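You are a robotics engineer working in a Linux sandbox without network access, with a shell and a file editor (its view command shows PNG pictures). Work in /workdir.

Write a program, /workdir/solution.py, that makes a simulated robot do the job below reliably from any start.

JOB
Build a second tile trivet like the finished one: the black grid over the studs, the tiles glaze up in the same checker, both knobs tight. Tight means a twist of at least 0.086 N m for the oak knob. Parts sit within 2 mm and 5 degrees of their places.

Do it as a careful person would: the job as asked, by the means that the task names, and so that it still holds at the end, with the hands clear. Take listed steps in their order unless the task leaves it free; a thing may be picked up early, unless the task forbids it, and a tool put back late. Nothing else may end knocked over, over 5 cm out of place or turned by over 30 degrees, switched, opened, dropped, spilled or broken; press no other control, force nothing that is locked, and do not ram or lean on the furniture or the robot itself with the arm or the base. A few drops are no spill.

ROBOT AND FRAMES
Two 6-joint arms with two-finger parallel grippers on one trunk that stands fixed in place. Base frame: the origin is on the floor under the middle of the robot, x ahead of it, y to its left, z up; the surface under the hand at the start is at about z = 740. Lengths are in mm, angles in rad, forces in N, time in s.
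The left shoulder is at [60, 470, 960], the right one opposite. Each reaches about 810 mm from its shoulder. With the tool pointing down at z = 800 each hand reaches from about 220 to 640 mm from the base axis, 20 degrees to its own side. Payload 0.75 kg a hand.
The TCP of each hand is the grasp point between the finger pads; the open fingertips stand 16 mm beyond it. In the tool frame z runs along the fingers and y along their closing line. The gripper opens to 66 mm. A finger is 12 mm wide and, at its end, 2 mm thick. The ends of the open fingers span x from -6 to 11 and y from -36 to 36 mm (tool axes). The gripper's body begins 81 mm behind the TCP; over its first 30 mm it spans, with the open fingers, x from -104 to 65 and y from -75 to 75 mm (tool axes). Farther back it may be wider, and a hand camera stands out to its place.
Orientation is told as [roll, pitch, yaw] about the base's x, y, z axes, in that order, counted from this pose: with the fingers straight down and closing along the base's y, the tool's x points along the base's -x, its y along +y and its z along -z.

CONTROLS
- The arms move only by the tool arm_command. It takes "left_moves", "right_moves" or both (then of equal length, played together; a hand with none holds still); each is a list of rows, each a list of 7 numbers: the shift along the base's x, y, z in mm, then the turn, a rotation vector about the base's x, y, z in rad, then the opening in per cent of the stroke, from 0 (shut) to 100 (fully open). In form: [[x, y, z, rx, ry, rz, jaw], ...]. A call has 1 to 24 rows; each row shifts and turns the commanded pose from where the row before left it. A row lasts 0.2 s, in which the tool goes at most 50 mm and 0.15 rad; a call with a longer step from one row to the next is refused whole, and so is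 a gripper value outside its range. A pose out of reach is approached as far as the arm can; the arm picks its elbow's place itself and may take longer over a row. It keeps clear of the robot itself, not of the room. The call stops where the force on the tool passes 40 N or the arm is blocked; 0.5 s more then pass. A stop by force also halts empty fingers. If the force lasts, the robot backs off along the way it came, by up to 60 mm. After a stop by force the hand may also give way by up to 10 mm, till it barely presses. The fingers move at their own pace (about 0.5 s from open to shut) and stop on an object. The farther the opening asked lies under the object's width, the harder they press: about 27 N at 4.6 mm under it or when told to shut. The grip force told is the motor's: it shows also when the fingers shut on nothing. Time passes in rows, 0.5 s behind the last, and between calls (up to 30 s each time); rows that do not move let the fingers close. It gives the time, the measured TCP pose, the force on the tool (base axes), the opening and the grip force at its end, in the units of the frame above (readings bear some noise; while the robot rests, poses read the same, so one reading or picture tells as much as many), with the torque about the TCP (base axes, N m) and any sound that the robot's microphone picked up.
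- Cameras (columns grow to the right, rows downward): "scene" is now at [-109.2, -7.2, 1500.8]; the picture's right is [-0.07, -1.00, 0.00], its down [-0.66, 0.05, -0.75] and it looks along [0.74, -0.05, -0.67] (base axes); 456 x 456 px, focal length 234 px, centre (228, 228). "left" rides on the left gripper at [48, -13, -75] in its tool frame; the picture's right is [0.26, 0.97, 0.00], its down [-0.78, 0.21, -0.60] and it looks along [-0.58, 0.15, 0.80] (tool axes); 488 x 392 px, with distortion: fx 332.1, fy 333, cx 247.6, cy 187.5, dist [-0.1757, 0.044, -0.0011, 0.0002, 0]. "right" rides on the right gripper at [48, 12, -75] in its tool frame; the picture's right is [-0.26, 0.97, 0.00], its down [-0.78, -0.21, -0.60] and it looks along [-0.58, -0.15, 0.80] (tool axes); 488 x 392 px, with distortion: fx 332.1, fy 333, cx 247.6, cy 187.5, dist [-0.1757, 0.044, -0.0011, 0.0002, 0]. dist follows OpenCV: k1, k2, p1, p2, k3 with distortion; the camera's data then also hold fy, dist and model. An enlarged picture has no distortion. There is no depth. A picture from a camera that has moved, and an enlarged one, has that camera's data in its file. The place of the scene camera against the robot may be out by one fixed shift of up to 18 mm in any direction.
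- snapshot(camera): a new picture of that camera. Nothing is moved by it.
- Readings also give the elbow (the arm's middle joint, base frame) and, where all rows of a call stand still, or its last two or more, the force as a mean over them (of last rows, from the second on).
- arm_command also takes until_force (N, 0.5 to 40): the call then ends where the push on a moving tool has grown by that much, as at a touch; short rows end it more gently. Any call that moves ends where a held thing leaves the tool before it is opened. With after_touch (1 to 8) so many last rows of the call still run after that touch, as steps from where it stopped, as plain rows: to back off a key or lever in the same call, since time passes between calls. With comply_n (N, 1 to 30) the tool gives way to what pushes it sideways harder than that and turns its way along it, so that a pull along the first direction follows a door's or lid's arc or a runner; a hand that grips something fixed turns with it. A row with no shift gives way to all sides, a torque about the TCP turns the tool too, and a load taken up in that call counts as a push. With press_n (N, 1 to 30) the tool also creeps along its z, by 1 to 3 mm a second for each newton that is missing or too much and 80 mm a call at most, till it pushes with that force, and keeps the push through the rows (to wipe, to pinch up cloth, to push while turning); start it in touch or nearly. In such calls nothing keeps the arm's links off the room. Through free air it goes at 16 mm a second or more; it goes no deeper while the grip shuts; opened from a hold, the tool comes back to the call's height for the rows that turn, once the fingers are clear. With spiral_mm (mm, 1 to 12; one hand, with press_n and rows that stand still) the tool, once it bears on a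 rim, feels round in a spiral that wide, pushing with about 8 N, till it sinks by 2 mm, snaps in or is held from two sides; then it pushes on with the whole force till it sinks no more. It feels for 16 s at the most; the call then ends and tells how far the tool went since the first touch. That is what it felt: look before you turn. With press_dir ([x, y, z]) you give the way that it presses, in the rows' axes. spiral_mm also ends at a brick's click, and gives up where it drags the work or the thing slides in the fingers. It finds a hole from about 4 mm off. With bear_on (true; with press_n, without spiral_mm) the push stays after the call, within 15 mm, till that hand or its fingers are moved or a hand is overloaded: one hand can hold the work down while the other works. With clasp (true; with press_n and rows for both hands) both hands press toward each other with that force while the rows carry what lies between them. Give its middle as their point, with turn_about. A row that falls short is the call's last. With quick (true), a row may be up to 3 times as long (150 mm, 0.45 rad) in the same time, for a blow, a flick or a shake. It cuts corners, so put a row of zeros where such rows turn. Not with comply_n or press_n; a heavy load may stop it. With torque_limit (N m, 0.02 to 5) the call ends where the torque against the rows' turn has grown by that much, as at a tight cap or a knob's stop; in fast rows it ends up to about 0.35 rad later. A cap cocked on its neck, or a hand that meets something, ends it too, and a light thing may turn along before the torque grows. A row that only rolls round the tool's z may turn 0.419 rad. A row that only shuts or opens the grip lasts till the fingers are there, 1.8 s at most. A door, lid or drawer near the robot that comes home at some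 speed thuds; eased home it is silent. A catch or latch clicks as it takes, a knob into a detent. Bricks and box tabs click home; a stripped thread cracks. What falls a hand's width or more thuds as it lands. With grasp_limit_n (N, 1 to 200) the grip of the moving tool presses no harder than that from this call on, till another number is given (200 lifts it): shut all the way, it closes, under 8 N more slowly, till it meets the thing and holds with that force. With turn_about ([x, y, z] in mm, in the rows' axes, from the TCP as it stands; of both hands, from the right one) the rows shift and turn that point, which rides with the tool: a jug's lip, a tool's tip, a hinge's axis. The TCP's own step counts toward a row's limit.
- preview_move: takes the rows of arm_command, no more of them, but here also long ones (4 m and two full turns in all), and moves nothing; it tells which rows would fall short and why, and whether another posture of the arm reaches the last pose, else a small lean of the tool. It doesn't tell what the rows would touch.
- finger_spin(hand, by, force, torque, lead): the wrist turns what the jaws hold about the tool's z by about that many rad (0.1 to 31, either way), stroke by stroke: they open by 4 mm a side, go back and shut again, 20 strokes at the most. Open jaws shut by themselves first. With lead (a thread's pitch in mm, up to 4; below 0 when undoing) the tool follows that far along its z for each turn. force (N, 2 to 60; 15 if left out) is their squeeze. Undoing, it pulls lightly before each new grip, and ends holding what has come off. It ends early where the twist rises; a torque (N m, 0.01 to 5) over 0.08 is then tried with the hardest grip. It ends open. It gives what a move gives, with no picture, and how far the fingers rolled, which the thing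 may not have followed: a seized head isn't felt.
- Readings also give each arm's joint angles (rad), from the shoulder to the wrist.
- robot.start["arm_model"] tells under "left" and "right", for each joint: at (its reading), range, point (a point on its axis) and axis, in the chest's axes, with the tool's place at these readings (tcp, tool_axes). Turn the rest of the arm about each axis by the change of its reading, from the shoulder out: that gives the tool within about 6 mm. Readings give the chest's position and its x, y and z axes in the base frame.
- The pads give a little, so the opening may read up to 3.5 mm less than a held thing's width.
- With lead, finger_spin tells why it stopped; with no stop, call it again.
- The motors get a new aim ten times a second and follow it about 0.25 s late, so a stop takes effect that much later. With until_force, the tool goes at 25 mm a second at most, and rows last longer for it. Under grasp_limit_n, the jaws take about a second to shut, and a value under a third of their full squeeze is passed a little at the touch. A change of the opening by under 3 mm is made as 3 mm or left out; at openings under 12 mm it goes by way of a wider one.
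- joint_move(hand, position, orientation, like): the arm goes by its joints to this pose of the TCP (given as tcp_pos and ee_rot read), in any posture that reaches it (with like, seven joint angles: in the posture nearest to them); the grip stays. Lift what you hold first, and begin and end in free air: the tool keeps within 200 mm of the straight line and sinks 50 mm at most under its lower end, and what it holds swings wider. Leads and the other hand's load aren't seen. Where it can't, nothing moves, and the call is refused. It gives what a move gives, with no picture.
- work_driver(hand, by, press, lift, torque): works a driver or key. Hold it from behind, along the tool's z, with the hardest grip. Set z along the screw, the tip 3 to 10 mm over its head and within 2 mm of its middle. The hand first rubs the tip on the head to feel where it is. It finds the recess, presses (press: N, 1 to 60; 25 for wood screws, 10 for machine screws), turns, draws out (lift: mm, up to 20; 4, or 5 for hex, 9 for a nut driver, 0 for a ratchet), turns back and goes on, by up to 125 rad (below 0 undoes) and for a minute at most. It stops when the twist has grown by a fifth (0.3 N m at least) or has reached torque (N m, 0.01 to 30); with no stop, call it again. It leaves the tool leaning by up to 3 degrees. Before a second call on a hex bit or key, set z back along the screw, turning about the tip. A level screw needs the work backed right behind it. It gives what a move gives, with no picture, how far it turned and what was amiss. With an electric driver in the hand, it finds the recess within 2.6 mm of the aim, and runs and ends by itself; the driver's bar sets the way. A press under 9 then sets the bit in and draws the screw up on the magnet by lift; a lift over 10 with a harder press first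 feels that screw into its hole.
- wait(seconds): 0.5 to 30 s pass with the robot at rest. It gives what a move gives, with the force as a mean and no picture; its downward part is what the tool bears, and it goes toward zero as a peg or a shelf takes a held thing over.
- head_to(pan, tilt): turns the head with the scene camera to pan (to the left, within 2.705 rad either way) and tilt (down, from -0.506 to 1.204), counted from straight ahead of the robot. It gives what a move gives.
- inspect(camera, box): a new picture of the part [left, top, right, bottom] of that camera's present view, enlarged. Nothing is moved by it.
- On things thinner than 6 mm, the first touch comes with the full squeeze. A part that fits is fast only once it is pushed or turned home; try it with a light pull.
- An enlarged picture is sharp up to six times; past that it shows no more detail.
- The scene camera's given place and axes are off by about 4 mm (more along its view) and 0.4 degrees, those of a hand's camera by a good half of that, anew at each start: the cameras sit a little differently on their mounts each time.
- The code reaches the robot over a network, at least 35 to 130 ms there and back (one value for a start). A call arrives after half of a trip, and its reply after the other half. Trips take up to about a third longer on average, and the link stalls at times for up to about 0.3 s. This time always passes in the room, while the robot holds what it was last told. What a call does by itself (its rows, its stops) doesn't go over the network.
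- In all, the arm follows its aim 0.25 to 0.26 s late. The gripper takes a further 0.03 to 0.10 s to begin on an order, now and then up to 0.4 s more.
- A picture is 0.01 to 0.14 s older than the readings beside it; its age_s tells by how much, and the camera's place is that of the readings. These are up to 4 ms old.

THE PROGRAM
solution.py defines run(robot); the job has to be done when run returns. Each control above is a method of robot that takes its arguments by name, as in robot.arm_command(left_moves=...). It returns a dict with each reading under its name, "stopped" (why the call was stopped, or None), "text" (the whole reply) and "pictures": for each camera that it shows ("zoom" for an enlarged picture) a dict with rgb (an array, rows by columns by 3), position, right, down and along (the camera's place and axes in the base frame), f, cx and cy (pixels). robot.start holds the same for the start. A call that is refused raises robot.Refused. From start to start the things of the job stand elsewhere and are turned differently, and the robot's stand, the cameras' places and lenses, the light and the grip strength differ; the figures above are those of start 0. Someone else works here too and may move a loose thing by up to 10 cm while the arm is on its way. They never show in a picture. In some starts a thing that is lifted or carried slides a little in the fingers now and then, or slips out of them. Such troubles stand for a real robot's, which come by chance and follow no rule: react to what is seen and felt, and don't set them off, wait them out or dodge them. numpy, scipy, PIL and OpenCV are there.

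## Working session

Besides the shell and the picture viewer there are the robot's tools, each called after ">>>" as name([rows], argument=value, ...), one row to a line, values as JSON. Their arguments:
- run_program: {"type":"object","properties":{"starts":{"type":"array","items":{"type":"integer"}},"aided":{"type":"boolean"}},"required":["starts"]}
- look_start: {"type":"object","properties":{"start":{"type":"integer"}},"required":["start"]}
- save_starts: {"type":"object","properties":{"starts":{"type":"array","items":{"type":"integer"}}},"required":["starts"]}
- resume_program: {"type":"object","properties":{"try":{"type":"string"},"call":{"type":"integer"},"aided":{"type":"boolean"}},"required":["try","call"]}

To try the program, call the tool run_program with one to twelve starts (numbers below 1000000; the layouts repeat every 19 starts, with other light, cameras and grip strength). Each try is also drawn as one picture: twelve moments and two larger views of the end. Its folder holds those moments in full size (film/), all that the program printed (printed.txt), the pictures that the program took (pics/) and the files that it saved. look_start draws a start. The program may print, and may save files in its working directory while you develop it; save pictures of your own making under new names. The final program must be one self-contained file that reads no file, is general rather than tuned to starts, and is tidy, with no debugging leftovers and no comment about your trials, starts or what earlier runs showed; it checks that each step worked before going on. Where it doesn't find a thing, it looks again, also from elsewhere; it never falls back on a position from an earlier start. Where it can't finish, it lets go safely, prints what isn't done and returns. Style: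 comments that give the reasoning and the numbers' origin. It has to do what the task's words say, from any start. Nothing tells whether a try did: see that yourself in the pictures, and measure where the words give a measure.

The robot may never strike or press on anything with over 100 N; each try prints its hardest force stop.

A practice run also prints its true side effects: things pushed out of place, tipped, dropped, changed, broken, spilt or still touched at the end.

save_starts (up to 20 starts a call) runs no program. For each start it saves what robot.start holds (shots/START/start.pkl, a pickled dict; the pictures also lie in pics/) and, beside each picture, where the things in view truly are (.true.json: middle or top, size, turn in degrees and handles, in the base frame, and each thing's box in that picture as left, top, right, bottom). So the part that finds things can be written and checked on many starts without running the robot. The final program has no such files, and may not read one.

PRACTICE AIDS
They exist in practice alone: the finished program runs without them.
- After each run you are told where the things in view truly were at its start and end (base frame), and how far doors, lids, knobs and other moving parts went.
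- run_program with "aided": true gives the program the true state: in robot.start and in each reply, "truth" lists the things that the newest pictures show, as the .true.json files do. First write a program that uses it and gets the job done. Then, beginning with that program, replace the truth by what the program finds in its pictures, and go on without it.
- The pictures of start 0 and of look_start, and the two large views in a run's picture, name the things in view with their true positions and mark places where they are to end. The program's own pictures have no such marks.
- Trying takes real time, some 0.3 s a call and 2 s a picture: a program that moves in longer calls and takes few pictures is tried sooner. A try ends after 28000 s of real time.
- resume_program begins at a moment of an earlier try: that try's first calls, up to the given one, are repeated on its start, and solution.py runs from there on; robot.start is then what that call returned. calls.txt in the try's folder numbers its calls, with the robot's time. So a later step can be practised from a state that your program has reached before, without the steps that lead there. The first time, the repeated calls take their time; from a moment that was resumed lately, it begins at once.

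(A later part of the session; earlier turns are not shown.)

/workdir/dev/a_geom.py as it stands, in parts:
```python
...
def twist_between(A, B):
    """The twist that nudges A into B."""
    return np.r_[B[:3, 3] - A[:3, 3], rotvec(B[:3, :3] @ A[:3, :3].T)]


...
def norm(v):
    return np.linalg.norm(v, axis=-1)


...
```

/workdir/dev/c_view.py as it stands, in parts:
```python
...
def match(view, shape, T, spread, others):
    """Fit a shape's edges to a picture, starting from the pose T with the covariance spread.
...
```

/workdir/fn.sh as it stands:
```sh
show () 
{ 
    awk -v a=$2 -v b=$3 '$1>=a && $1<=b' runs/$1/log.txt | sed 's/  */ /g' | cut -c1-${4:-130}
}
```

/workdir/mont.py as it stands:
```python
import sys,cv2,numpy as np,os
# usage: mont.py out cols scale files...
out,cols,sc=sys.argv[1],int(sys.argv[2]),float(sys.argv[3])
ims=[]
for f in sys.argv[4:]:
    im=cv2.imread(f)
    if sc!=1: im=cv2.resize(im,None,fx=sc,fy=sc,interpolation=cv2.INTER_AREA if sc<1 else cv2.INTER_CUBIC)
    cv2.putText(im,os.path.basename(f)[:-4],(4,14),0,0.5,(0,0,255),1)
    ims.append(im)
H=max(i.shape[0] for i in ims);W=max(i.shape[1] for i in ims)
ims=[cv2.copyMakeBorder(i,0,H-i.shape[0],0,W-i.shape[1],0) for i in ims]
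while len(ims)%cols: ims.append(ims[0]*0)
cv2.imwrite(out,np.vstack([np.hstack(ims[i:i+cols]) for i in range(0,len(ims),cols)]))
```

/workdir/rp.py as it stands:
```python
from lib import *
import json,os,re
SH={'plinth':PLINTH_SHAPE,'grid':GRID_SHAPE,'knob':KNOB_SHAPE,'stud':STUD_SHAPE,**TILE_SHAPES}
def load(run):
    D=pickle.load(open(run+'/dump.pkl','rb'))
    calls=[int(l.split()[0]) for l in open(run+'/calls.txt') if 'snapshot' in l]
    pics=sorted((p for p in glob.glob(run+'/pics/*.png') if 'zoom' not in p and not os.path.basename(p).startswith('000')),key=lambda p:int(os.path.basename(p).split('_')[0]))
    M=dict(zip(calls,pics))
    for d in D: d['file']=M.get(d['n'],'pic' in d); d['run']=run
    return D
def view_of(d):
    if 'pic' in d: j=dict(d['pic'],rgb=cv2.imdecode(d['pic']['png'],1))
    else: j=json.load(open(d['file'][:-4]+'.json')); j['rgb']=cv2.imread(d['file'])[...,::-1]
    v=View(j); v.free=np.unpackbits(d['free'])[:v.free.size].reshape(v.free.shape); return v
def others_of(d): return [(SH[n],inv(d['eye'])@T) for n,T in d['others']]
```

```bash
cd /workdir && cat lib.py && cat > t32.py <<'EOF'
from rp import *
import lib,sys
G=match.__globals__
real=np.random.default_rng
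def m(view,shape,T,spread,others,seed):
    G['np'].random.default_rng=lambda s: real(seed)
    r=match(view,shape,T,spread,others); G['np'].random.default_rng=real
    return r
cases=[('035_start6',36,43),('035_start8',34,41),('035_start9',13,20),('037_start25',36,45),('037_start75',36,45),('038_start41',37,44),('038_start44',38,45),('041_start41',39,46),('041_start47',13,20),('041_start53',13,20),('043_start66',13,20)]
for run,a,b in cases:
    try: D=pickle.load(open(f'runs/{run}/dump.pkl','rb'))
    except Exception as e: print(run,e); continue
    for d in D:
        if a<=d['n']<=b and d['kind']=='see':
            v=view_of(d); o=others_of(d); sh=SH[d['shape']]
            base=m(v,sh,d['T'],d['spread'],o,0)
            s=f"{run} {d['n']} {d['shape']} base {base[2]:.2f}"
            for k in (1,4,16):
                rs=[m(v,sh,d['T'],d['spread']*k,o,seed) for seed in range(1,5)]
                r=max(rs,key=lambda r:r[2]); t=twist_between(base[0],r[0])
                s+=f" | x{k} {[round(float(x[2]),2) for x in rs]} d{norm(t[:3]):.1f}/{np.degrees(norm(t[3:])):.1f}"
            print(s)
EOF
OMP_NUM_THREADS=1 python t32.py
```

```text
import glob,pickle,sys,time
for f in sorted(glob.glob('/workdir/dev/[a-h]_*.py')): exec(compile(open(f).read(),f,'exec'))
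np.set_printoptions(suppress=True,linewidth=200,precision=2)
def canvas(view,sc=1): return cv2.resize(view.colour.clip(0,255).astype(np.uint8),None,fx=sc,fy=sc,interpolation=cv2.INTER_CUBIC)[...,::-1].copy()
def draw(im,view,shape,T,others=(),sc=1,col=(255,0,255)):
    o=Outline(view,shape,T,others)
    if not len(o.pixels): return
    fr=sample(view.free,o.pixels[:,None],cv2.INTER_NEAREST)[:,0]
    for u,f in zip((o.pixels+.5)*sc-.5,fr):
        if f: cv2.circle(im,(int(u[0]*16),int(u[1]*16)),12,col,-1,cv2.LINE_AA,4)
def tile_images(ims,cols):
    H=max(i.shape[0] for i in ims);W=max(i.shape[1] for i in ims)
    ims=[cv2.copyMakeBorder(i,0,H-i.shape[0],0,W-i.shape[1],0) for i in ims]
    while len(ims)%cols: ims.append(ims[0]*0)
    return np.vstack([np.hstack(ims[i:i+cols]) for i in range(0,len(ims),cols)])
SETS=sorted(glob.glob('/workdir/runs/008_start*'),key=lambda s:int(s.split('start')[1]))
035_start6 38 plinth base 0.88 | x1 [0.89, 0.88, 0.88, 0.88] d0.4/0.1 | x4 [0.88, 0.88, 0.88, 0.88] d0.8/0.4 | x16 [0.88, 0.88, 0.88, 0.88] d0.9/0.5
035_start6 40 plinth base 0.61 | x1 [0.63, 0.62, 0.64, 0.64] d0.1/0.0 | x4 [0.76, 0.76, 0.75, 0.76] d0.2/0.6 | x16 [0.74, 0.72, 0.72, 0.73] d0.4/0.8
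035_start6 42 grid base 0.46 | x1 [0.46, 0.46, 0.46, 0.46] d0.0/0.0 | x4 [0.91, 0.91, 0.92, 0.92] d10.4/0.9 | x16 [0.94, 0.94, 0.93, 0.94] d10.3/1.2
035_start6 42 grid base 0.89 | x1 [0.89, 0.89, 0.89, 0.89] d0.0/0.0 | x4 [0.94, 0.94, 0.94, 0.93] d0.4/0.6 | x16 [0.94, 0.94, 0.94, 0.94] d0.5/0.7
035_start8 36 plinth base 0.93 | x1 [0.93, 0.92, 0.93, 0.92] d0.1/0.0 | x4 [0.92, 0.95, 0.94, 0.93] d3.0/1.1 | x16 [0.96, 0.91, 0.91, 0.94] d3.1/1.3
035_start8 38 plinth base 0.60 | x1 [0.58, 0.59, 0.91, 0.59] d4.6/0.8 | x4 [0.92, 0.92, 0.92, 0.92] d4.7/0.9 | x16 [0.92, 0.92, 0.92, 0.92] d4.7/0.9
035_start8 40 grid base 0.78 | x1 [0.79, 0.79, 0.78, 0.79] d0.0/0.0 | x4 [0.87, 0.87, 0.87, 0.86] d0.5/0.9 | x16 [0.93, 0.93, 0.93, 0.93] d1.0/1.7
035_start9 14 plinth base 0.59 | x1 [0.59, 0.58, 0.6, 0.59] d0.0/0.0 | x4 [0.99, 0.99, 0.99, 0.99] d0.3/1.7 | x16 [0.99, 0.99, 0.99, 0.99] d0.5/2.1
035_start9 17 plinth base 1.00 | x1 [1.0, 1.0, 1.0, 1.0] d0.0/0.0 | x4 [1.0, 1.0, 1.0, 1.0] d0.3/0.5 | x16 [1.0, 1.0, 1.0, 1.0] d1.3/1.1
037_start25 38 plinth base 0.79 | x1 [0.89, 0.89, 0.96, 0.96] d2.3/0.9 | x4 [0.89, 0.99, 0.98, 0.89] d2.2/1.1 | x16 [0.96, 0.97, 0.97, 0.97] d2.1/1.2
037_start25 40 plinth base 0.53 | x1 [0.53, 0.53, 0.53, 0.53] d0.0/0.0 | x4 [0.89, 0.89, 0.89, 0.89] d5.0/1.0 | x16 [0.9, 0.9, 0.9, 0.9] d4.9/1.0
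037_start25 40 plinth base 0.90 | x1 [0.9, 0.9, 0.91, 0.91] d0.0/0.0 | x4 [0.89, 0.89, 0.9, 0.9] d0.3/0.2 | x16 [0.9, 0.9, 0.9, 0.9] d0.3/0.2
037_start25 42 grid base 0.50 | x1 [0.5, 0.5, 0.5, 0.49] d0.0/0.0 | x4 [0.92, 0.92, 0.91, 0.92] d10.6/0.9 | x16 [0.91, 0.92, 0.92, 0.92] d10.6/1.0
037_start25 42 grid base 0.91 | x1 [0.91, 0.91, 0.91, 0.91] d0.0/0.0 | x4 [0.91, 0.91, 0.91, 0.91] d0.1/0.2 | x16 [0.92, 0.92, 0.92, 0.92] d0.1/0.3
037_start25 44 grid base 0.91 | x1 [0.91, 0.92, 0.91, 0.92] d0.0/0.0 | x4 [0.92, 0.92, 0.92, 0.92] d0.0/0.1 | x16 [0.92, 0.92, 0.92, 0.92] d0.1/0.2
037_start75 38 plinth base 0.89 | x1 [0.94, 0.9, 0.9, 0.89] d4.4/1.3 | x4 [0.89, 0.89, 0.94, 0.88] d4.4/1.3 | x16 [0.89, 0.96, 0.94, 0.88] d4.4/1.3
037_start75 40 plinth base 0.58 | x1 [0.59, 0.59, 0.58, 0.58] d0.0/0.0 | x4 [0.66, 0.9, 0.9, 0.9] d5.7/1.1 | x16 [0.93, 0.92, 0.92, 0.93] d5.7/1.2
037_start75 42 grid base 0.55 | x1 [0.55, 0.55, 0.55, 0.55] d0.0/0.0 | x4 [0.94, 0.94, 0.94, 0.94] d8.7/0.2 | x16 [0.97, 0.97, 0.97, 0.97] d8.6/0.9
037_start75 44 grid base 0.43 | x1 [0.43, 0.43, 0.43, 0.43] d0.0/0.0 | x4 [0.41, 0.41, 0.41, 0.41] d3.0/0.2 | x16 [0.92, 0.91, 0.92, 0.9] d9.2/0.8
037_start75 44 grid base 0.96 | x1 [0.95, 0.95, 0.96, 0.96] d0.0/0.0 | x4 [0.93, 0.93, 0.94, 0.93] d0.1/0.3 | x16 [0.9, 0.9, 0.93, 0.91] d0.4/0.6
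038_start41 39 plinth base 0.87 | x1 [0.87, 0.87, 0.88, 0.87] d0.1/0.0 | x4 [0.87, 0.87, 0.87, 0.87] d0.2/0.1 | x16 [0.87, 0.87, 0.87, 0.86] d0.2/0.2
038_start41 41 plinth base 0.69 | x1 [0.69, 0.69, 0.91, 0.69] d4.5/0.4 | x4 [0.92, 0.92, 0.93, 0.93] d4.7/0.4 | x16 [0.92, 0.93, 0.93, 0.92] d4.7/0.4
038_start41 43 grid base 0.53 | x1 [0.54, 0.53, 0.53, 0.93] d9.3/0.2 | x4 [0.95, 0.95, 0.95, 0.95] d9.4/0.1 | x16 [0.99, 0.98, 0.99, 0.99] d9.3/0.4
038_start41 43 grid base 0.94 | x1 [0.94, 0.94, 0.94, 0.94] d0.0/0.0 | x4 [0.96, 0.95, 0.96, 0.96] d0.2/0.2 | x16 [0.98, 0.98, 0.98, 0.98] d0.5/0.5
038_start44 40 plinth base 0.89 | x1 [0.89, 0.89, 0.89, 0.89] d0.0/0.0 | x4 [0.89, 0.89, 0.89, 0.89] d0.1/0.1 | x16 [0.9, 0.89, 0.94, 0.94] d3.5/1.2
038_start44 42 plinth base 0.61 | x1 [0.91, 0.6, 0.61, 0.6] d5.3/0.9 | x4 [0.91, 0.91, 0.91, 0.91] d5.5/1.0 | x16 [0.91, 0.91, 0.91, 0.91] d5.5/1.0
038_start44 44 grid base 0.87 | x1 [0.87, 0.87, 0.87, 0.87] d0.0/0.0 | x4 [0.93, 0.93, 0.93, 0.93] d1.1/1.2 | x16 [0.93, 0.93, 0.93, 0.93] d1.3/1.4
041_start41 39 plinth base 0.88 | x1 [0.88, 0.88, 0.88, 0.88] d0.0/0.0 | x4 [0.88, 0.82, 0.88, 0.88] d0.1/0.1 | x16 [0.88, 0.88, 0.88, 0.88] d0.2/0.2
041_start41 41 plinth base 0.71 | x1 [0.73, 0.74, 0.74, 0.73] d0.1/0.0 | x4 [0.93, 0.91, 0.91, 0.91] d4.7/0.7 | x16 [0.92, 0.91, 0.91, 0.91] d4.8/0.7
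041_start41 43 plinth base 0.61 | x1 [0.61, 0.61, 0.61, 0.62] d0.0/0.0 | x4 [0.64, 0.97, 0.64, 0.97] d5.4/1.0 | x16 [0.95, 0.96, 0.97, 0.92] d5.5/1.1
041_start47 14 plinth base 0.56 | x1 [0.63, 0.56, 0.55, 0.58] d0.6/0.1 | x4 [0.94, 0.98, 0.98, 0.98] d3.9/1.6 | x16 [0.98, 0.99, 0.98, 0.98] d4.3/1.9
041_start47 17 plinth base 0.54 | x1 [0.54, 0.54, 1.0, 1.0] d8.1/1.2 | x4 [1.0, 1.0, 1.0, 1.0] d7.9/1.1 | x16 [1.0, 1.0, 1.0, 1.0] d7.6/0.9
041_start47 17 plinth base 1.00 | x1 [1.0, 1.0, 1.0, 1.0] d0.0/0.0 | x4 [1.0, 1.0, 1.0, 1.0] d0.2/0.4 | x16 [1.0, 1.0, 1.0, 1.0] d0.4/0.6
041_start53 15 plinth base 0.98 | x1 [0.99, 0.99, 0.98, 0.98] d0.1/0.0 | x4 [0.98, 0.98, 0.99, 0.98] d0.2/0.1 | x16 [1.0, 0.99, 0.98, 0.98] d0.3/0.2
041_start53 17 plinth base 0.60 | x1 [0.59, 0.59, 0.59, 0.59] d0.0/0.0 | x4 [0.65, 0.66, 0.65, 0.65] d1.7/0.3 | x16 [0.78, 0.79, 0.78, 0.78] d6.5/1.4
041_start53 20 plinth base 1.00 | x1 [1.0, 1.0, 1.0, 1.0] d0.0/0.0 | x4 [1.0, 1.0, 1.0, 1.0] d0.1/0.2 | x16 [1.0, 1.0, 1.0, 1.0] d0.1/0.2
043_start66 14 plinth base 0.83 | x1 [0.83, 0.83, 0.82, 0.83] d0.2/0.0 | x4 [0.83, 0.82, 0.82, 0.82] d0.6/0.4 | x16 [0.91, 0.9, 0.82, 0.82] d4.5/1.8
043_start66 16 plinth base 0.58 | x1 [0.58, 0.59, 0.57, 0.58] d0.0/0.0 | x4 [0.91, 0.91, 0.91, 0.91] d3.7/1.5 | x16 [0.96, 0.96, 0.96, 0.96] d4.8/2.1
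043_start66 19 plinth base 0.56 | x1 [0.55, 0.56, 0.56, 0.56] d0.0/0.0 | x4 [1.0, 1.0, 1.0, 1.0] d8.6/1.2 | x16 [1.0, 1.0, 1.0, 1.0] d8.4/1.0
```

```bash
cd /workdir && cat dev/f_survey.py
```

```text
# ---------------------------------------------------------------- the table, seen from the head

CELL = 2.0      # mm, of the plan views; they span all that the arms reach and the finished trivet
PLAN = np.stack(np.meshgrid(np.arange(170, 940, CELL), np.arange(-720, 660, CELL), indexing='ij'), -1)
Ground = namedtuple('Ground', 'height level clear')     # plans: the surface's height; how far it is level, and free of things


def ramp(value, low, high):
    return np.clip((value - low) / (high - low), 0, 1).astype(np.float32)


def plate_gap(T, points):
    """How far points lie outside the outline of a plinth or grid at T, seen from above."""
    local = abs((points[..., :2] - T[:2, 3]) @ rot(UP * yaw_of(T))[:2, :2])
    return np.minimum((local - BODY / 2).max(-1), (local - (LENGTH / 2, TAB / 2)).max(-1))


def pocket_pose(T, pocket):
    return T @ pose((PITCH * pocket[0], PITCH * pocket[1], 0))


def raised_plan(height):
    return np.dstack([PLAN, np.full(PLAN.shape[:2], TABLE + height)])


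def look_up(image, points):
    """A plan view's values under these points."""
    return sample(image, ((points[:, :2] - PLAN[0, 0]) / CELL)[None, :, ::-1])[0]


def peaks(score, least, apart):
    """The cells of the plan that beat all others within so many mm, the best first."""
    left, found = np.where(score > least, score, 0), []
    while left.max() > 0 and len(found) < 40:
        found.append(np.unravel_index(left.argmax(), left.shape))
        left[norm(PLAN - PLAN[found[-1]]) < apart] = 0
    return found


def distinct(sightings):
    """The best first, and without second finds of one part."""
    kept = []
    for seen in sorted(sightings, key=lambda seen: -seen.support):
        if all(norm(middle_of(seen) - middle_of(other)) > 22 for other in kept):
            kept.append(seen)
    return kept


def patch(radius):
    """The points of a square of cells round the origin."""
    steps = np.arange(-radius, radius + 1, CELL)
    return np.stack(np.meshgrid(steps, steps, indexing='ij'), -1)


def stands_out(image, inside, outside):
    kernel = inside / inside.sum() - outside / outside.sum()
    return cv2.filter2D(image, -1, kernel.astype(np.float32))


class Colours:
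    """A picture's colours, as logarithms against the grey of the table, which is seen at the given spots.

    On that scale green less blue is 1.05 for the plinth, 0.85 for a knob, 0.5 for a tile's bare
    underside and 0.35 for a board; green less red is 0.4 for a green tile; the grid's brightness
    is -1.8, and a cream tile differs from the table by 0.1 at the most.
    """

    def __init__(self, view, camera, spots):
        self.view, self.camera = view, camera
        pixels = self.pixels(np.pad(spots, ((0, 0), (0, 1)), constant_values=TABLE))[None, ::5]
        table = sample(view.log, pixels)[sample(view.free, pixels, cv2.INTER_NEAREST) > 0]
        table = table if len(table) else view.log.reshape(-1, 3)
        self.log = view.log - np.median(table[table[:, 2] >= np.percentile(table[:, 2], 55)], 0)
        self.orange, self.green = self.log @ np.float32(ORANGE), self.log @ np.float32(GREEN)
        self.bright = self.log[..., 1].copy()

    def pixels(self, points):
        return self.view.pixels(apply(inv(self.camera.pose), points))

    def kinds(self, points, slack=0.0):
        """Which of a table of points show each material. Slack allows for sheen and for light from the wood nearby."""
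        orange, green, bright = (sample(image, self.pixels(points)) for image in (self.orange, self.green, self.bright))
        return {'green': (green > 0.15 - slack) & (bright > -1.3 - 2 * slack) & (orange > -0.15 - slack),
                'cream': (abs(orange) < 0.22 + slack) & (abs(green) < 0.12 + slack / 2) & (bright > -0.5 - 4 * slack),
                'clay': (abs(orange - 0.5) < 0.15 + slack) & (green < -0.1), 'oak': orange > 0.65}

    def colour_at(self, T, height, radius=10):
        """The material that fills a square so high over the pose T; None if it is mixed."""
        kinds = self.kinds(apply(T @ pose(UP * height), np.pad(patch(radius), ((0, 0), (0, 0), (0, 1)))))
        return next((kind for kind, mask in kinds.items() if mask.mean() > 0.82), None)


def glazed(tile, pictures, others):
    """Give a tile that was found by its outline the glaze and the upper side that explain its faces best.

    Pockets and corners of boards have such outlines too, so the support falls by what stays unexplained or hidden.
    """
    steps = np.linspace(-0.4, 0.4, 5)
    block = np.stack(np.meshgrid(steps, steps, steps), -1).reshape(-1, 3)
    options = [(shape, colour, side) for colour, shape in TILE_SHAPES.items() for side in (1, -1)]
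    explained, shown, whole = np.zeros(len(options)), 1e-6, 0.0
    for picture in pictures:
        eye = picture.camera.position
        ray = unit(apply(inv(tile.pose), eye) - centre_of(tile.shape))
        normals = np.sign(ray) * np.eye(3)      # of the three faces that show
        local = (block * (1 - abs(normals[:, None])) + normals[:, None] / 2) * (TILE, TILE, TILE_TOP)
        points = apply(tile.pose, local + centre_of(tile.shape))
        weights = (abs(ray) * (TILE_TOP, TILE_TOP, TILE))[:, None] * np.ones(len(block))
        whole += weights.sum()
        for other in others:
            into = inv(other.pose)
            weights *= ~other.shape.hides(apply(into, points.reshape(-1, 3)), apply(into, eye)).reshape(3, -1)
        kinds = picture.kinds(points, 0.1)
        explained += [(weights[:2] * kinds[colour][:2]).sum() + weights[2] @ kinds[colour if side * ray[2] > 0 else 'clay'][2]
                      for _, colour, side in options]
        shown += weights.sum()
    shape, _, side = options[explained.argmax()]
    doubt = max(0.0, 0.75 - explained.max() / shown) + max(0.0, 0.7 - shown / whole)
    return Sighting(shape, facing(tile, side * tile.pose[:3, 2]).pose, tile.support - doubt)


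def plausible(part, others):
    """Cut the support of a pose that sinks into the table or the other things, or hangs in the air."""
    corners = apply(part.pose, np.vstack(part.shape.corners))
    points = ((corners + corners[:, None]) / 2).reshape(-1, 3)
    height = points[:, 2].min() - TABLE
    # A part may lie on the grid as well as in its pockets, so the grid counts as a tolerance only.
    gap = min(other.shape.gap(apply(inv(other.pose), points)) for other in others if other.shape.tint != BLACK)
    sunk, hanging = -min(height + 3, gap) - 3, min(height - BOARD, gap - GRID_TOP) - 3
    return part._replace(support=part.support - 0.05 * max(0.0, sunk, hanging))


class Survey(Colours):
    """What one wide, sharp picture of the head camera shows."""

    def __init__(self, view, camera):
        super().__init__(view, camera, PLAN[(abs(PLAN - (510, 0)) < (190, 500)).all(-1)])
        orange, green, bright = (self.plan(cv2.GaussianBlur(image, (0, 0), 1.5), 0)
                                 for image in (self.orange, self.green, self.bright))
        self.bare = (abs(orange) < 0.18) & (abs(green) < 0.12) & (bright > -0.7)
        self.board = (abs(orange - 0.4) < 0.22) & (abs(green + 0.15) < 0.15) & (bright > -0.7)
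        # The table begins where most of the strip ahead of the robot has its colour for 20 mm on end.
        share = (self.bare & (bright > -0.2))[:, abs(PLAN[0, :, 1]) < 300].mean(1)
        self.edge = PLAN[np.argmax(np.minimum.reduce([share[k:k - 10] for k in range(10)]) > 0.5), 0, 0]

    def plan(self, image, height, shift=np.eye(4)):
        """The image as seen from above, true for what lies so high over the table."""
        return sample(image, self.pixels(apply(shift, raised_plan(height))))

    def table_near(self, point):
        return PLAN[self.bare & (PLAN[..., 0] > self.edge + 10) & (norm(PLAN - point[:2]) < 180)]

    def plates(self, likeness, height, pockets, least):
        """Rough poses at which the outline of a plinth or grid fits a colour, the best first."""
        image, points, yaws = self.plan(likeness, height), patch(150), np.radians(np.arange(0, 180, 4))
        scores = []
        for yaw in yaws:
            local = points @ rot(UP * yaw)[:2, :2]
            gap = plate_gap(np.eye(4), local)
            hole = pockets & (abs(wrap(local, PITCH)).max(-1) < POCKET / 2) & (abs(local).max(-1) < BODY / 2)
            scores.append(stands_out(image, (gap < 0) & ~hole, hole | (abs(gap - 12) < 8)))
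        return [flat_pose(*PLAN[cell], TABLE, yaws[np.argmax([score[cell] for score in scores])])
                for cell in peaks(np.max(scores, 0), least, 150)]

    def plinths(self):
        return self.plates(ramp(self.orange, 0.5, 0.75), PLINTH_TOP / 2, False, 0.55)

    def grids(self):
        return self.plates(ramp(self.bright, -0.9, -1.4), RAILS + GRID_TOP / 2, True, 0.35)

    def candidates(self, score, least, taken):
        """The peaks of a score that lie on the table and off the plates in taken (pose, margin)."""
        score[PLAN[..., 0] < self.edge] = 0
        for T, margin in taken:
            score[plate_gap(T, PLAN) < margin] = 0
        return [PLAN[cell] for cell in peaks(score, least, 28)]

    def tiles(self, taken):
        # Cream is a little brighter or a little yellower than the bare table round it.
        smooth = cv2.GaussianBlur(self.log, (0, 0), 1.5)
        warm, bare = self.plan(smooth @ np.float32([1.0, 0.0, -0.6]), 18), self.bare.astype(np.float32)
        table = self.plan(smooth @ np.float32([1.0, 0.0, -0.6]), 0)
        warm -= cv2.GaussianBlur(table * bare, (0, 0), 25) / (cv2.GaussianBlur(bare, (0, 0), 25) + 0.01)
        orange, green = (self.plan(smooth @ np.float32(tint), 18) for tint in (ORANGE, GREEN))
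        likeness = {'green': ramp(green, 0.1, 0.25),
                    'cream': (0.5 + 0.5 * ramp(warm, 0.01, 0.04)) * ramp(orange, 0.25, 0.18) * ramp(abs(green), 0.15, 0.08)}
        distance, found, least = norm(patch(44)), [], {'green': 0.5, 'cream': 0.68}
        for colour, image in likeness.items():
            score = stands_out(image, distance < 17, abs(distance - 36) < 7)
            for spot in self.candidates(score, 0.3, taken):
                if self.colour_at(flat_pose(*spot, TABLE, 0), 18) == colour:
                    seen = best_stance(self.view, self.camera.pose, TILE_SHAPES[colour], TILE_STANCES[:2], [np.r_[spot, TABLE + 14]])
                    if (seen.support > least[colour] and upright(seen) and 2 < middle_of(seen)[2] - TABLE < 32
                            and self.colour_at(seen.pose, TILE_TOP, 16) == colour):
                        found.append(seen)
        return distinct(found)

    def oak(self, height, least, taken):
        """Points so high over the table at which a patch of oak shows that has a knob's size."""
        distance = norm(patch(40))
        score = stands_out(self.plan(ramp(self.orange, 0.5, 0.75), height), distance < 15, abs(distance - 33) < 6)
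        return [np.r_[spot, TABLE + height] for spot in self.candidates(score, least, taken)]

    def knobs(self, taken):
        found = [best_stance(self.view, self.camera.pose, KNOB_SHAPE, KNOB_STANCES, [point])
                 for point in self.oak(21, 0.55, taken)]
        return distinct(seen for seen in found if seen.support > 0.6)

    def silhouettes(self, parts, margin):
        """A plan view of where these parts show, and of so many pixels round them."""
        mask = np.zeros(self.bright.shape, np.float32)
        for part in parts:
            corners = self.pixels(apply(part.pose, np.vstack(part.shape.corners)))
            cv2.fillConvexPoly(mask, cv2.convexHull(corners.round().astype(np.int32)), 1)
        return self.plan(cv2.dilate(mask, np.ones((2 * margin + 1,) * 2)), 25)

    def changes(self, before, shift, fitted, loose):
        """Where a thing has come to lie since the stock before, other than the known parts: (score up to 1, point).

        The shift takes the trivet back to where it stood then.
        """
        now, (then, shifted) = self.plan(self.log, 25), (before.survey.plan(before.survey.log, 25, T) for T in (np.eye(4), shift))
        # Where a part lay, with its shadow of 18 pixels, there should now be the colour that is usual round about.
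        usual = cv2.medianBlur(np.uint8(np.clip(100 * now + 200, 0, 255)), 41) / np.float32(100) - 2
        then = np.where(before.survey.silhouettes(before.loose, 18)[..., None] > 0, usual, then)
        # Grain and soft shadows stay under 0.15, except on black, which no loose part is.
        changed = ramp(np.minimum(difference(now - then), difference(now - shifted)), 0.1, 0.25)
        changed *= (now[..., 1] > -1.5) * (1 - self.silhouettes(loose, 18))
        kinds = self.kinds(raised_plan(25), 0.1)
        for kind, shape in {**TILE_SHAPES, 'oak': KNOB_SHAPE}.items():      # something may lie on a fitted part
            changed *= 1 - kinds[kind] * self.silhouettes([part for part in fitted if part.shape is shape], 3)
        # A thing that has been nudged leaves only thin lines.
        score = cv2.GaussianBlur(cv2.morphologyEx(changed, cv2.MORPH_OPEN, np.ones((4, 4))), (0, 0), 6)
        score *= score == cv2.dilate(score, np.ones((9, 9)))
        points = [np.r_[spot, TABLE + 25] for spot in self.candidates(score, 0.15, [])]
        return [(look_up(score, point[None])[0], point) for point in points]

    def along_ray(self, point, heights):
        """The head tells depth poorly: what it sees at a point may lie at these heights over the table as well."""
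        ray = point - self.camera.position
        return [point + ray * (TABLE + height - point[2]) / ray[2] for height in heights]

    def lines_up(self, point, parts):
        """Whether what the head sees at a point is one of these parts."""
        return any(norm(self.along_ray(point, [middle[2] - TABLE])[0] - middle) < 20 for middle in map(middle_of, parts))

    def room(self, surface, plinth, parts):
        """For each cell, how far a surface goes on round it (below 0 off it). The plinth counts as part of it."""
        free, eye = surface | (PLAN[..., 0] < self.edge + 6), self.camera.position
        for height in np.linspace(0, PLINTH_TOP + TILE_TOP, 5):      # the plinth hides some table behind it
            free |= plate_gap(plinth, PLAN + (eye[:2] - PLAN) * height / (eye[2] - TABLE)) < 5
        free = cv2.morphologyEx(free.astype(np.uint8), cv2.MORPH_CLOSE, np.ones((4, 4), np.uint8))
        for part in parts:
            free[norm(PLAN - middle_of(part)[:2]) < 0.65 * part.shape.narrowest] = 0
        gaps = [cv2.distanceTransform(side, cv2.DIST_L2, 5) * CELL for side in (free, 1 - free)]
        return np.float32(np.minimum(gaps[0] - gaps[1], PLAN[..., 0] - self.edge + 4))

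    def ground(self, plinth, rack, parts):
        """Where a part could be set down. Rails of the board's colour run under the grid's first pose, the rack."""
        rails = (abs(abs((PLAN - rack[:2, 3]) @ rack[:2, 0]) - RAIL_X) < 15) & (plate_gap(rack, PLAN) < 25)
        table, board, either = (np.float32(np.minimum(self.room(surface & ~rails, plinth, parts), plate_gap(plinth, PLAN)))
                                for surface in (self.bare, self.board, self.bare | self.board))
        return Ground(TABLE + BOARD * (board > table), np.maximum(table, board), either)


def joined(pieces):
    """Pictures side by side, each brought to the exposure of the one before."""
    whole = pieces[0].astype(np.float32)
    for piece in pieces[1:]:
        gain = np.median((whole[:, -3:].mean(1) + 1) / (piece[:, :3].mean(1) + 1), 0)
        whole = np.hstack([whole, piece * gain.astype(np.float32)])
    return whole


class Head:
    """The scene camera. It is aimed once, so that its errors stay the same."""

    def __init__(self, robot, belief):
        self.robot = robot
        robot.head_to(pan=0.0, tilt=0.95)       # puts the near half of the table mid-picture
        self.wide = View(robot.snapshot(camera='scene')['pictures']['scene'])
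        self.camera = Body(belief, self.wide.told, [10.0] * 3 + [0.007] * 3)

    def look(self, points, focal):
        """A picture that holds these points, pieced together from enlarged ones of this focal length."""
        size = len(self.wide.colour)
        side = max(int(size * self.wide.focal[0] / focal), size // 6)
        pixels = np.clip(self.wide.pixels(apply(inv(self.camera.pose), points)), 0, size)
        counts = np.clip(np.ceil(np.ptp(pixels, axis=0) / side), 1, size // side).astype(int)
        left, top = np.clip((pixels.min(0) + pixels.max(0) - counts * side) / 2, 0, size - counts * side)
        pieces = [[self.robot.inspect(camera='scene', box=[u, v, u + side, v + side])['pictures']['zoom']
                   for u in range(int(left), int(left) + counts[0] * side, side)]
                  for v in range(int(top), int(top) + counts[1] * side, side)]
        rows = [joined([piece['rgb'] for piece in row]).swapaxes(0, 1) for row in pieces]
        return View(dict(pieces[0][0], rgb=joined(rows).swapaxes(0, 1)))

    def survey(self):
        corners = [(*PLAN[i, j], TABLE) for i in (0, -1) for j in (0, -1)]
        return Survey(self.look(corners, 900), self.camera)
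```

```bash
cd /workdir && python mont.py v/a.png 3 1.0 runs/043_start57/d0604.jpg runs/043_start57/d0607.jpg runs/043_start57/d0609.jpg runs/043_start57/d0630.jpg runs/043_start57/d0651.jpg runs/043_start57/d0655.jpg; sed -n 75,171p dev/b_shapes.py
```

```text
            # The top is lowered a little, so that what rests on it stays in view.
            depth = points @ planes[:, :3].T + planes[:, 3] + 0.7 * planes[:, 2] - 0.2
            slope = (eye - points) @ planes[:, :3].T + 1e-12
            enter = np.where(slope < 0, -depth / slope, 0).max(1)
            leave = np.where(slope > 0, -depth / slope, 1).min(1)
            hidden |= (np.maximum(enter, 0) < leave) & (own != index)
        return hidden


SIDES = [AHEAD, LEFT, -AHEAD, -LEFT]
ORANGE, GREEN, BLACK, BRIGHT = (0.0, 1.0, -1.0), (-1.0, 1.0, 0.0), (-0.4, -0.2, 0.0), (0.0, 0.2, 0.4)
OAK = (0.35, 1.0, -1.0)      # orange and bright, since a knob is also seen against the black grid


def plate_shape(tint, narrowest, height, radius, pockets=()):
    """The plinth or the grid. The walls are told without their rounded corners."""
    shape = Shape(tint, narrowest)
    shape.add_block(-BODY / 2, BODY / 2, BODY / 2, height)
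    for s in (-1, 1):
        shape.add_wall(s * LEFT * BODY / 2, s * LEFT, BODY - 16, height, radius, 6)
        for t in (-1, 1):
            shape.add_wall(np.array([s * BODY / 2, t * (BODY + TAB - 4) / 4, 0]), s * AHEAD,
                           (BODY - TAB) / 2 - 12, height, radius, 6)
    for i, j in pockets:
        for side in SIDES:
            shape.add_wall(np.array([i, j, 0]) * PITCH - side * POCKET / 2, side, POCKET - 6,
                           height, radius, 4)
    for s in (-1, 1):
        shape.add_block(s * BODY / 2, s * LENGTH / 2, TAB / 2, height)
        shape.add_wall(s * AHEAD * LENGTH / 2, s * AHEAD, TAB - 24, height, radius, 4)
        for t in (-1, 1):
            shape.add_wall(np.array([s * (BODY + LENGTH - 16) / 4, t * TAB / 2, 0]), t * LEFT,
                           (LENGTH - BODY) / 2 - 16, height, radius, 5)
    return shape


@lru_cache(None)
def grid_shape(empty):
    """The grid with these pockets empty. Beside a tile, a pocket's wall is black on black and is left out."""
    return plate_shape(BLACK, PITCH - POCKET, GRID_TOP, 0.3, sorted(empty))


def tile_shape(tint):
    shape = Shape(tint, TILE, glazed=True)
    shape.add_block(-TILE / 2, TILE / 2, TILE / 2, TILE_TOP)
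    for side, neighbour in zip(SIDES, SIDES[1:] + SIDES[:1]):
        shape.add_wall(side * TILE / 2, side, TILE - 6, TILE_TOP, 0.5, 3)
        corner = (side + neighbour) * TILE / 2
        shape.add_edge(corner + 2 * UP, corner + (TILE_TOP - 2) * UP, side, neighbour, 0.6, 4)
    return shape


def turned_shape(tint, cylinders):
    """Upright cylinders, each told by its radius, its ends' heights and its rims (height, face, rounding)."""
    shape = Shape(tint, 2 * cylinders[0][0])
    round_about = [rot(UP * a) @ AHEAD for a in np.arange(32) * np.pi / 16]
    for radius, low, high, rims in cylinders:
        shape.add_solid([way * radius + UP * z for way in round_about[::2] for z in (low, high)])
        for z, face, rounding in rims:
            for way in round_about:
                shape.add_edge(way * radius + UP * z, way * radius + UP * z, face, way, rounding, 1)
        # A cylinder's flank is four edges, each rounded with the whole radius.
        for side, neighbour in zip(SIDES, SIDES[1:] + SIDES[:1]):
            corner = (side + neighbour) * radius
            shape.add_edge(corner + UP * (low + 2), corner + UP * (high - 3), side, neighbour, radius, 4)
    return shape


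def finger_section(opening, side, back):
    """Corners of a finger's cross-section, so far back from its tip, in the tool's frame."""
    far, near = -1.35 - 0.353 * back, 8.5 + 0.202 * back
    inner, outer = opening / 2 + 0.095 * back, opening / 2 + 2.15 + 0.426 * back
    return np.array([(x, side * y, FINGERTIP[2] - back)
                     for x, y in ((far, inner), (near, inner), (near, outer), (far, outer))])


def fingers_shape(opening):
    """The last 24 mm of both fingers, where their edges are straight."""
    shape = Shape(BLACK, 10.0)
    for side in (-1, 1):
        tip, root = finger_section(opening, side, 0), finger_section(opening, side, 24)
        shape.add_solid(np.vstack([tip, root]))
        faces = [-side * unit(np.cross(root[k] - tip[k], tip[k - 1] - tip[k])) for k in range(4)]
        for k in range(4):
            shape.add_edge(0.9 * tip[k] + 0.1 * root[k], root[k], faces[k], faces[k - 3], 0.0, 12)
        shape.add_edge(tip[0] + AHEAD, tip[1] - AHEAD, faces[1], UP, 0.0, 8)
    return shape


PLINTH_SHAPE = plate_shape(ORANGE, TAB, PLINTH_TOP, 1.5)
GRID_SHAPE = grid_shape(POCKETS)
TILE_SHAPES = {'green': tile_shape(GREEN), 'cream': tile_shape(None)}
KNOB_SHAPE = turned_shape(OAK, [(STEM_RADIUS, 0, STEM_TOP, [(0, -UP, 0.5)]),
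                                (HEAD_RADIUS, STEM_TOP, KNOB_TOP, [(STEM_TOP, -UP, 1.5), (KNOB_TOP, UP, 5.5)])])
STUD_SHAPE = turned_shape(BRIGHT, [(3.0, 0, STUD_END, [(STUD_END, UP, 0.7)])])     # as much as shows over the grid
```

View /workdir/v/a.png

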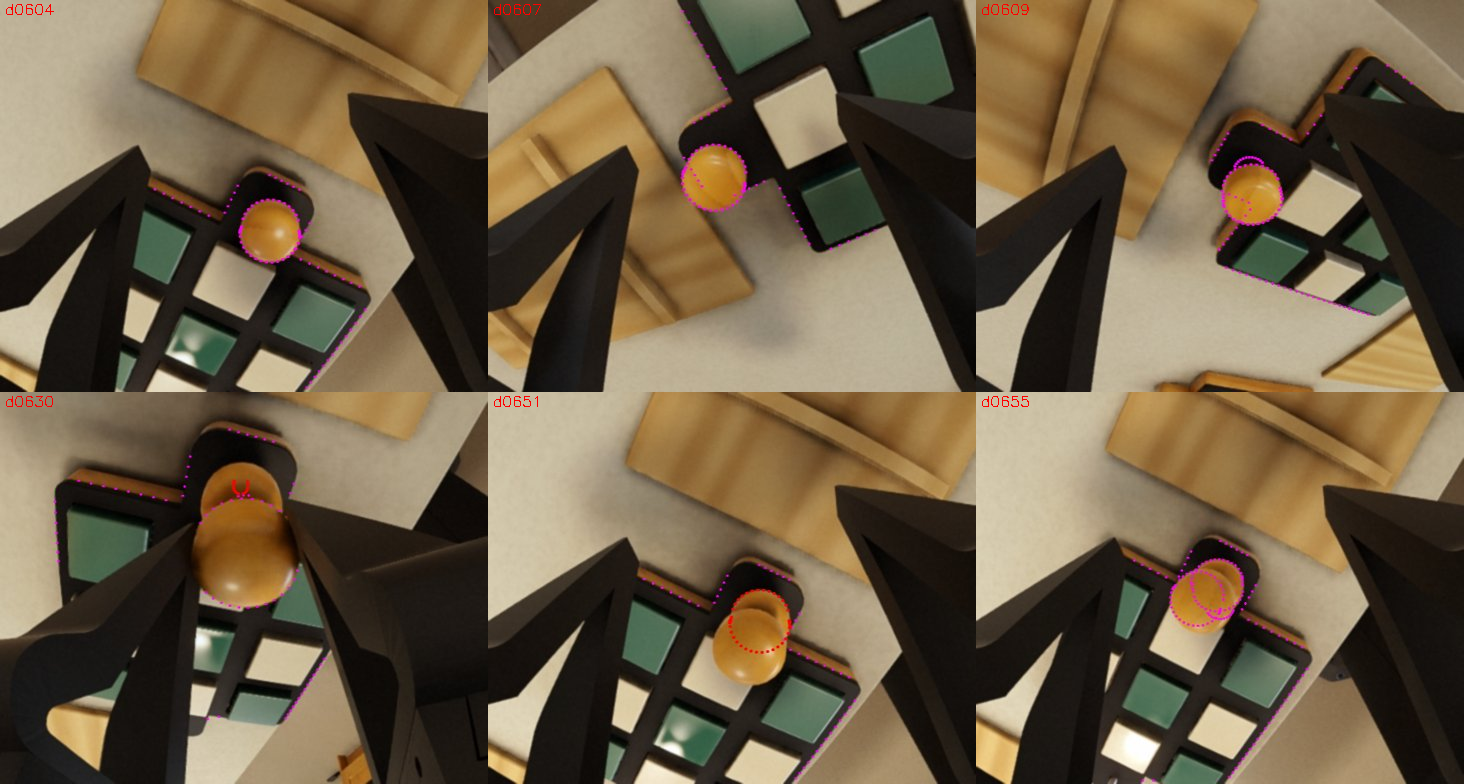

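```bash
cd /workdir && . ./fn.sh; show 043_start58 711 760 150 | grep -v "check head\|see grid"; echo ...;  show 043_start58 826 866 150 | grep -v "check head\|see grid"
```

```text
 711 1350 grip: 0 -> 0.0
 711 1350 TROUBLE injected drop
 712 1351 release at [ 439.1 -208. 846.7] yaw82.7 tilt32.7
 713 1352 grip: 38 -> 38.0
 714 1353 take_stock 
 724 1355 take_stock: edge 298.0 on True filled 9 loose k[ 433 -255 777]1.00 k[ 341 -455 737]0.94
 724 1355 screw_knob 
 724 1355 gather 2
 726 1370 travel: right miss[-0.2 -0.7 0.1] [-0. 0.2 0.1] F[-7. -6. 1.]
 727 1370 stance knob 0.79 off[-6. 3. -5.] [ 431.5 -251.4 736.8] yaw0.1 tilt0.1 TRUE z765 t169
 727 1370 stance knob 0.80 off[-6. 3. -6.] [ 431.5 -251.3 736.3] yaw0.1 tilt0.1 TRUE z765 t169
 728 1372 travel: right miss[ 1. -0.8 -1.6] [ 0.1 0.1 -0.1] F[ 8. 5. -4.]
 729 1372 stance knob 0.82 off[ 0. -1. -6.] [ 431.8 -250.9 735.7] yaw-0.1 tilt0.0 TRUE z765 t169
 729 1372 stance knob 0.85 off[ 0. -1. -6.] [ 431.7 -251. 736.2] yaw-0.1 tilt0.0 TRUE z765 t169
 729 1372 gather: k[ 341 -455 753]t0 k[ 432 -251 752]t0
 729 1372 put_on [Sighting(sh
 730 1377 travel: right miss[-0.5 0.1 -0.1] [-0.2 -0.2 0.3] F[-7. -3. 1.]
 731 1377 stance knob 0.75 off[ 5. -4. -5.] [ 431.5 -252.9 737.2] yaw0.1 tilt0.0 TRUE z765 t169
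 733 1378 see knob 0.59 d1.3/0.3 [ 431.1 -251.9 736.6] yaw120.3 tilt0.1
 733 1378 grab right knob tilt-0 q[ 0.52 0.52 1.78 0.04 0.82 -1.57]
 734 1380 settle: True miss[-0.3 0.4 0.7] [-0.2 0.3 0.1] F[-7. -4. 4.]
 735 1381 grip: 0 -> 27.1
 737 1386 travel: right miss[-1.1 -0.2 0.4] [ 0.2 -0.4 0.1] F[-9. -8. 0.]
 738 1386 see knob 0.64 d0.8/0.2 held [ 0.4 0.3 27.1] yaw-180.0 tilt179.8
 738 1386 see stud 0.75 d0.6/0.1 [ 402.5 -115.3 765.7] yaw90.6 tilt0.2
 738 1386 thread_knob [[ 0.87 
 740 1388 see knob 0.61 d0.5/0.2 held [ 0.3 0.3 27.5] yaw-180.0 tilt179.9
 746 1394 settle: False miss[-0.5 -1.6 -1.8] [-0.3 0.3 -0.1] F[ 9. 9. -6.]
 747 1396 push: miss[ 0.2 -0.4 2. ] [ 0. 0. -0.1] F[-0. -0. 3.]
 748 1396 see knob 0.62 d0.1/0.2 held [ 0.2 0.3 27.5] yaw180.0 tilt179.8
 748 1396 thread_knob: True [-0.43 -0.35 2.53]
 748 1396 tighten -107.0
 750 1403 roll: 3.30 False lag 0.005 M0.05 w27.1 at[ 403.3 -114.7 796.2]
 753 1406 twist: 0.058 last 0.090 tilt 0.7
 754 1407 grip: 41 -> 41.2
 756 1413 roll: -3.60 False lag 0.001 M0.02 w41.2 at[ 401.8 -115.5 796.2]
 757 1414 grip: 0 -> 0.0
 757 1414 TROUBLE a knob has come off its stud
 758 1415 release at [ 403.1 -114.8 769.2] yaw138.0 tilt0.5
 759 1416 grip: 38 -> 38.0
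 760 1417 take_stock 
...
 827 1507 take_stock: edge 298.0 on True filled 9 loose k[ 341 -455 737]0.94 k[ 431 -284 779]0.93
 827 1507 screw_knob 
 827 1507 gather 2
 829 1521 travel: right miss[-0.6 2.3 1. ] [ 0.3 -0.1 -0. ] F[-3. -1. 2.]
 830 1521 stance knob 0.87 off[-6. 3. -7.] [ 429.1 -280. 735.2] yaw0.0 tilt0.1 TRUE z765 t169
 830 1521 stance knob 0.89 off[-6. 3. -6.] [ 429.1 -280.1 735.6] yaw0.0 tilt0.1 TRUE z765 t169
 830 1521 gather: k[ 341 -455 753]t0 k[ 429 -280 752]t0
 830 1521 put_on [Sighting(sh
 831 1525 travel: right miss[ 0.4 -2.4 -1.8] [-0.5 0.1 -0.1] F[-8. -3. 2.]
 832 1525 stance knob 1.00 off[ 4. -3. -7.] [ 428.1 -281. 735.4] yaw0.0 tilt0.0 TRUE z765 t169
 834 1527 see knob 0.64 d1.2/0.6 [ 427.7 -280.1 735.6] yaw120.6 tilt0.1
 834 1527 grab right knob tilt0 q[ 0.46 0.49 1.85 0.04 0.77 -1.63]
 835 1529 settle: True miss[0.2 1.4 1.6] [ 0.1 -0. 0. ] F[-6. -4. 3.]
 836 1530 grip: 0 -> 27.1
 838 1536 travel: right miss[1.5 0.5 1.1] [ 0.1 -0.2 0.1] F[-9. -9. 0.]
 839 1536 see knob 0.68 d0.8/0.3 held [ 1.2 0.5 27.6] yaw-180.0 tilt179.7
 839 1536 see stud 0.79 d0.1/0.0 [ 402.5 -115.4 765.6] yaw90.6 tilt0.2
 839 1536 thread_knob [[ 0.87 
 841 1538 see knob 0.65 d0.2/0.1 held [ 1.1 0.5 27.8] yaw-180.0 tilt179.8
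 846 1542 settle: True miss[ 0.4 0. -0.6] [ 0. -0.1 -0.3] F[-1. -2. -5.]
 847 1544 push: miss[-0.9 -0.9 0.4] [ 0. -0.2 -0.2] F[1. 1. 3.]
 848 1544 see knob 0.63 d0.2/0.1 held [ 1.2 0.5 27.7] yaw180.0 tilt179.9
 848 1544 thread_knob: True [-0.49 0.58 0.89]
 848 1544 tighten -107.0
 850 1551 roll: 3.30 False lag 0.001 M-0.04 w27.1 at[ 400.2 -116.7 792.9]
 853 1554 twist: -0.001 last 0.023 tilt 0.6
 854 1555 grip: 41 -> 40.9
 856 1561 roll: -3.61 False lag -0.009 M-0.08 w40.9 at[ 400.1 -116.6 793.5]
 857 1562 grip: 0 -> 27.1
 858 1567 roll: 3.30 False lag 0.001 M-0.03 w27.1 at[ 400.8 -116.7 793.5]
 861 1570 twist: -0.009 last -0.016 tilt 0.5
 862 1571 grip: 41 -> 40.2
 863 1576 roll: -3.30 False lag -0.009 M0.0 w40.2 at[ 401.2 -116.3 794.5]
 864 1577 grip: 0 -> 0.0
 864 1577 TROUBLE a knob has come off its stud
 865 1578 release at [ 402.8 -116.7 766.9] yaw138.2 tilt0.6
 866 1579 grip: 38 -> 38.0
```

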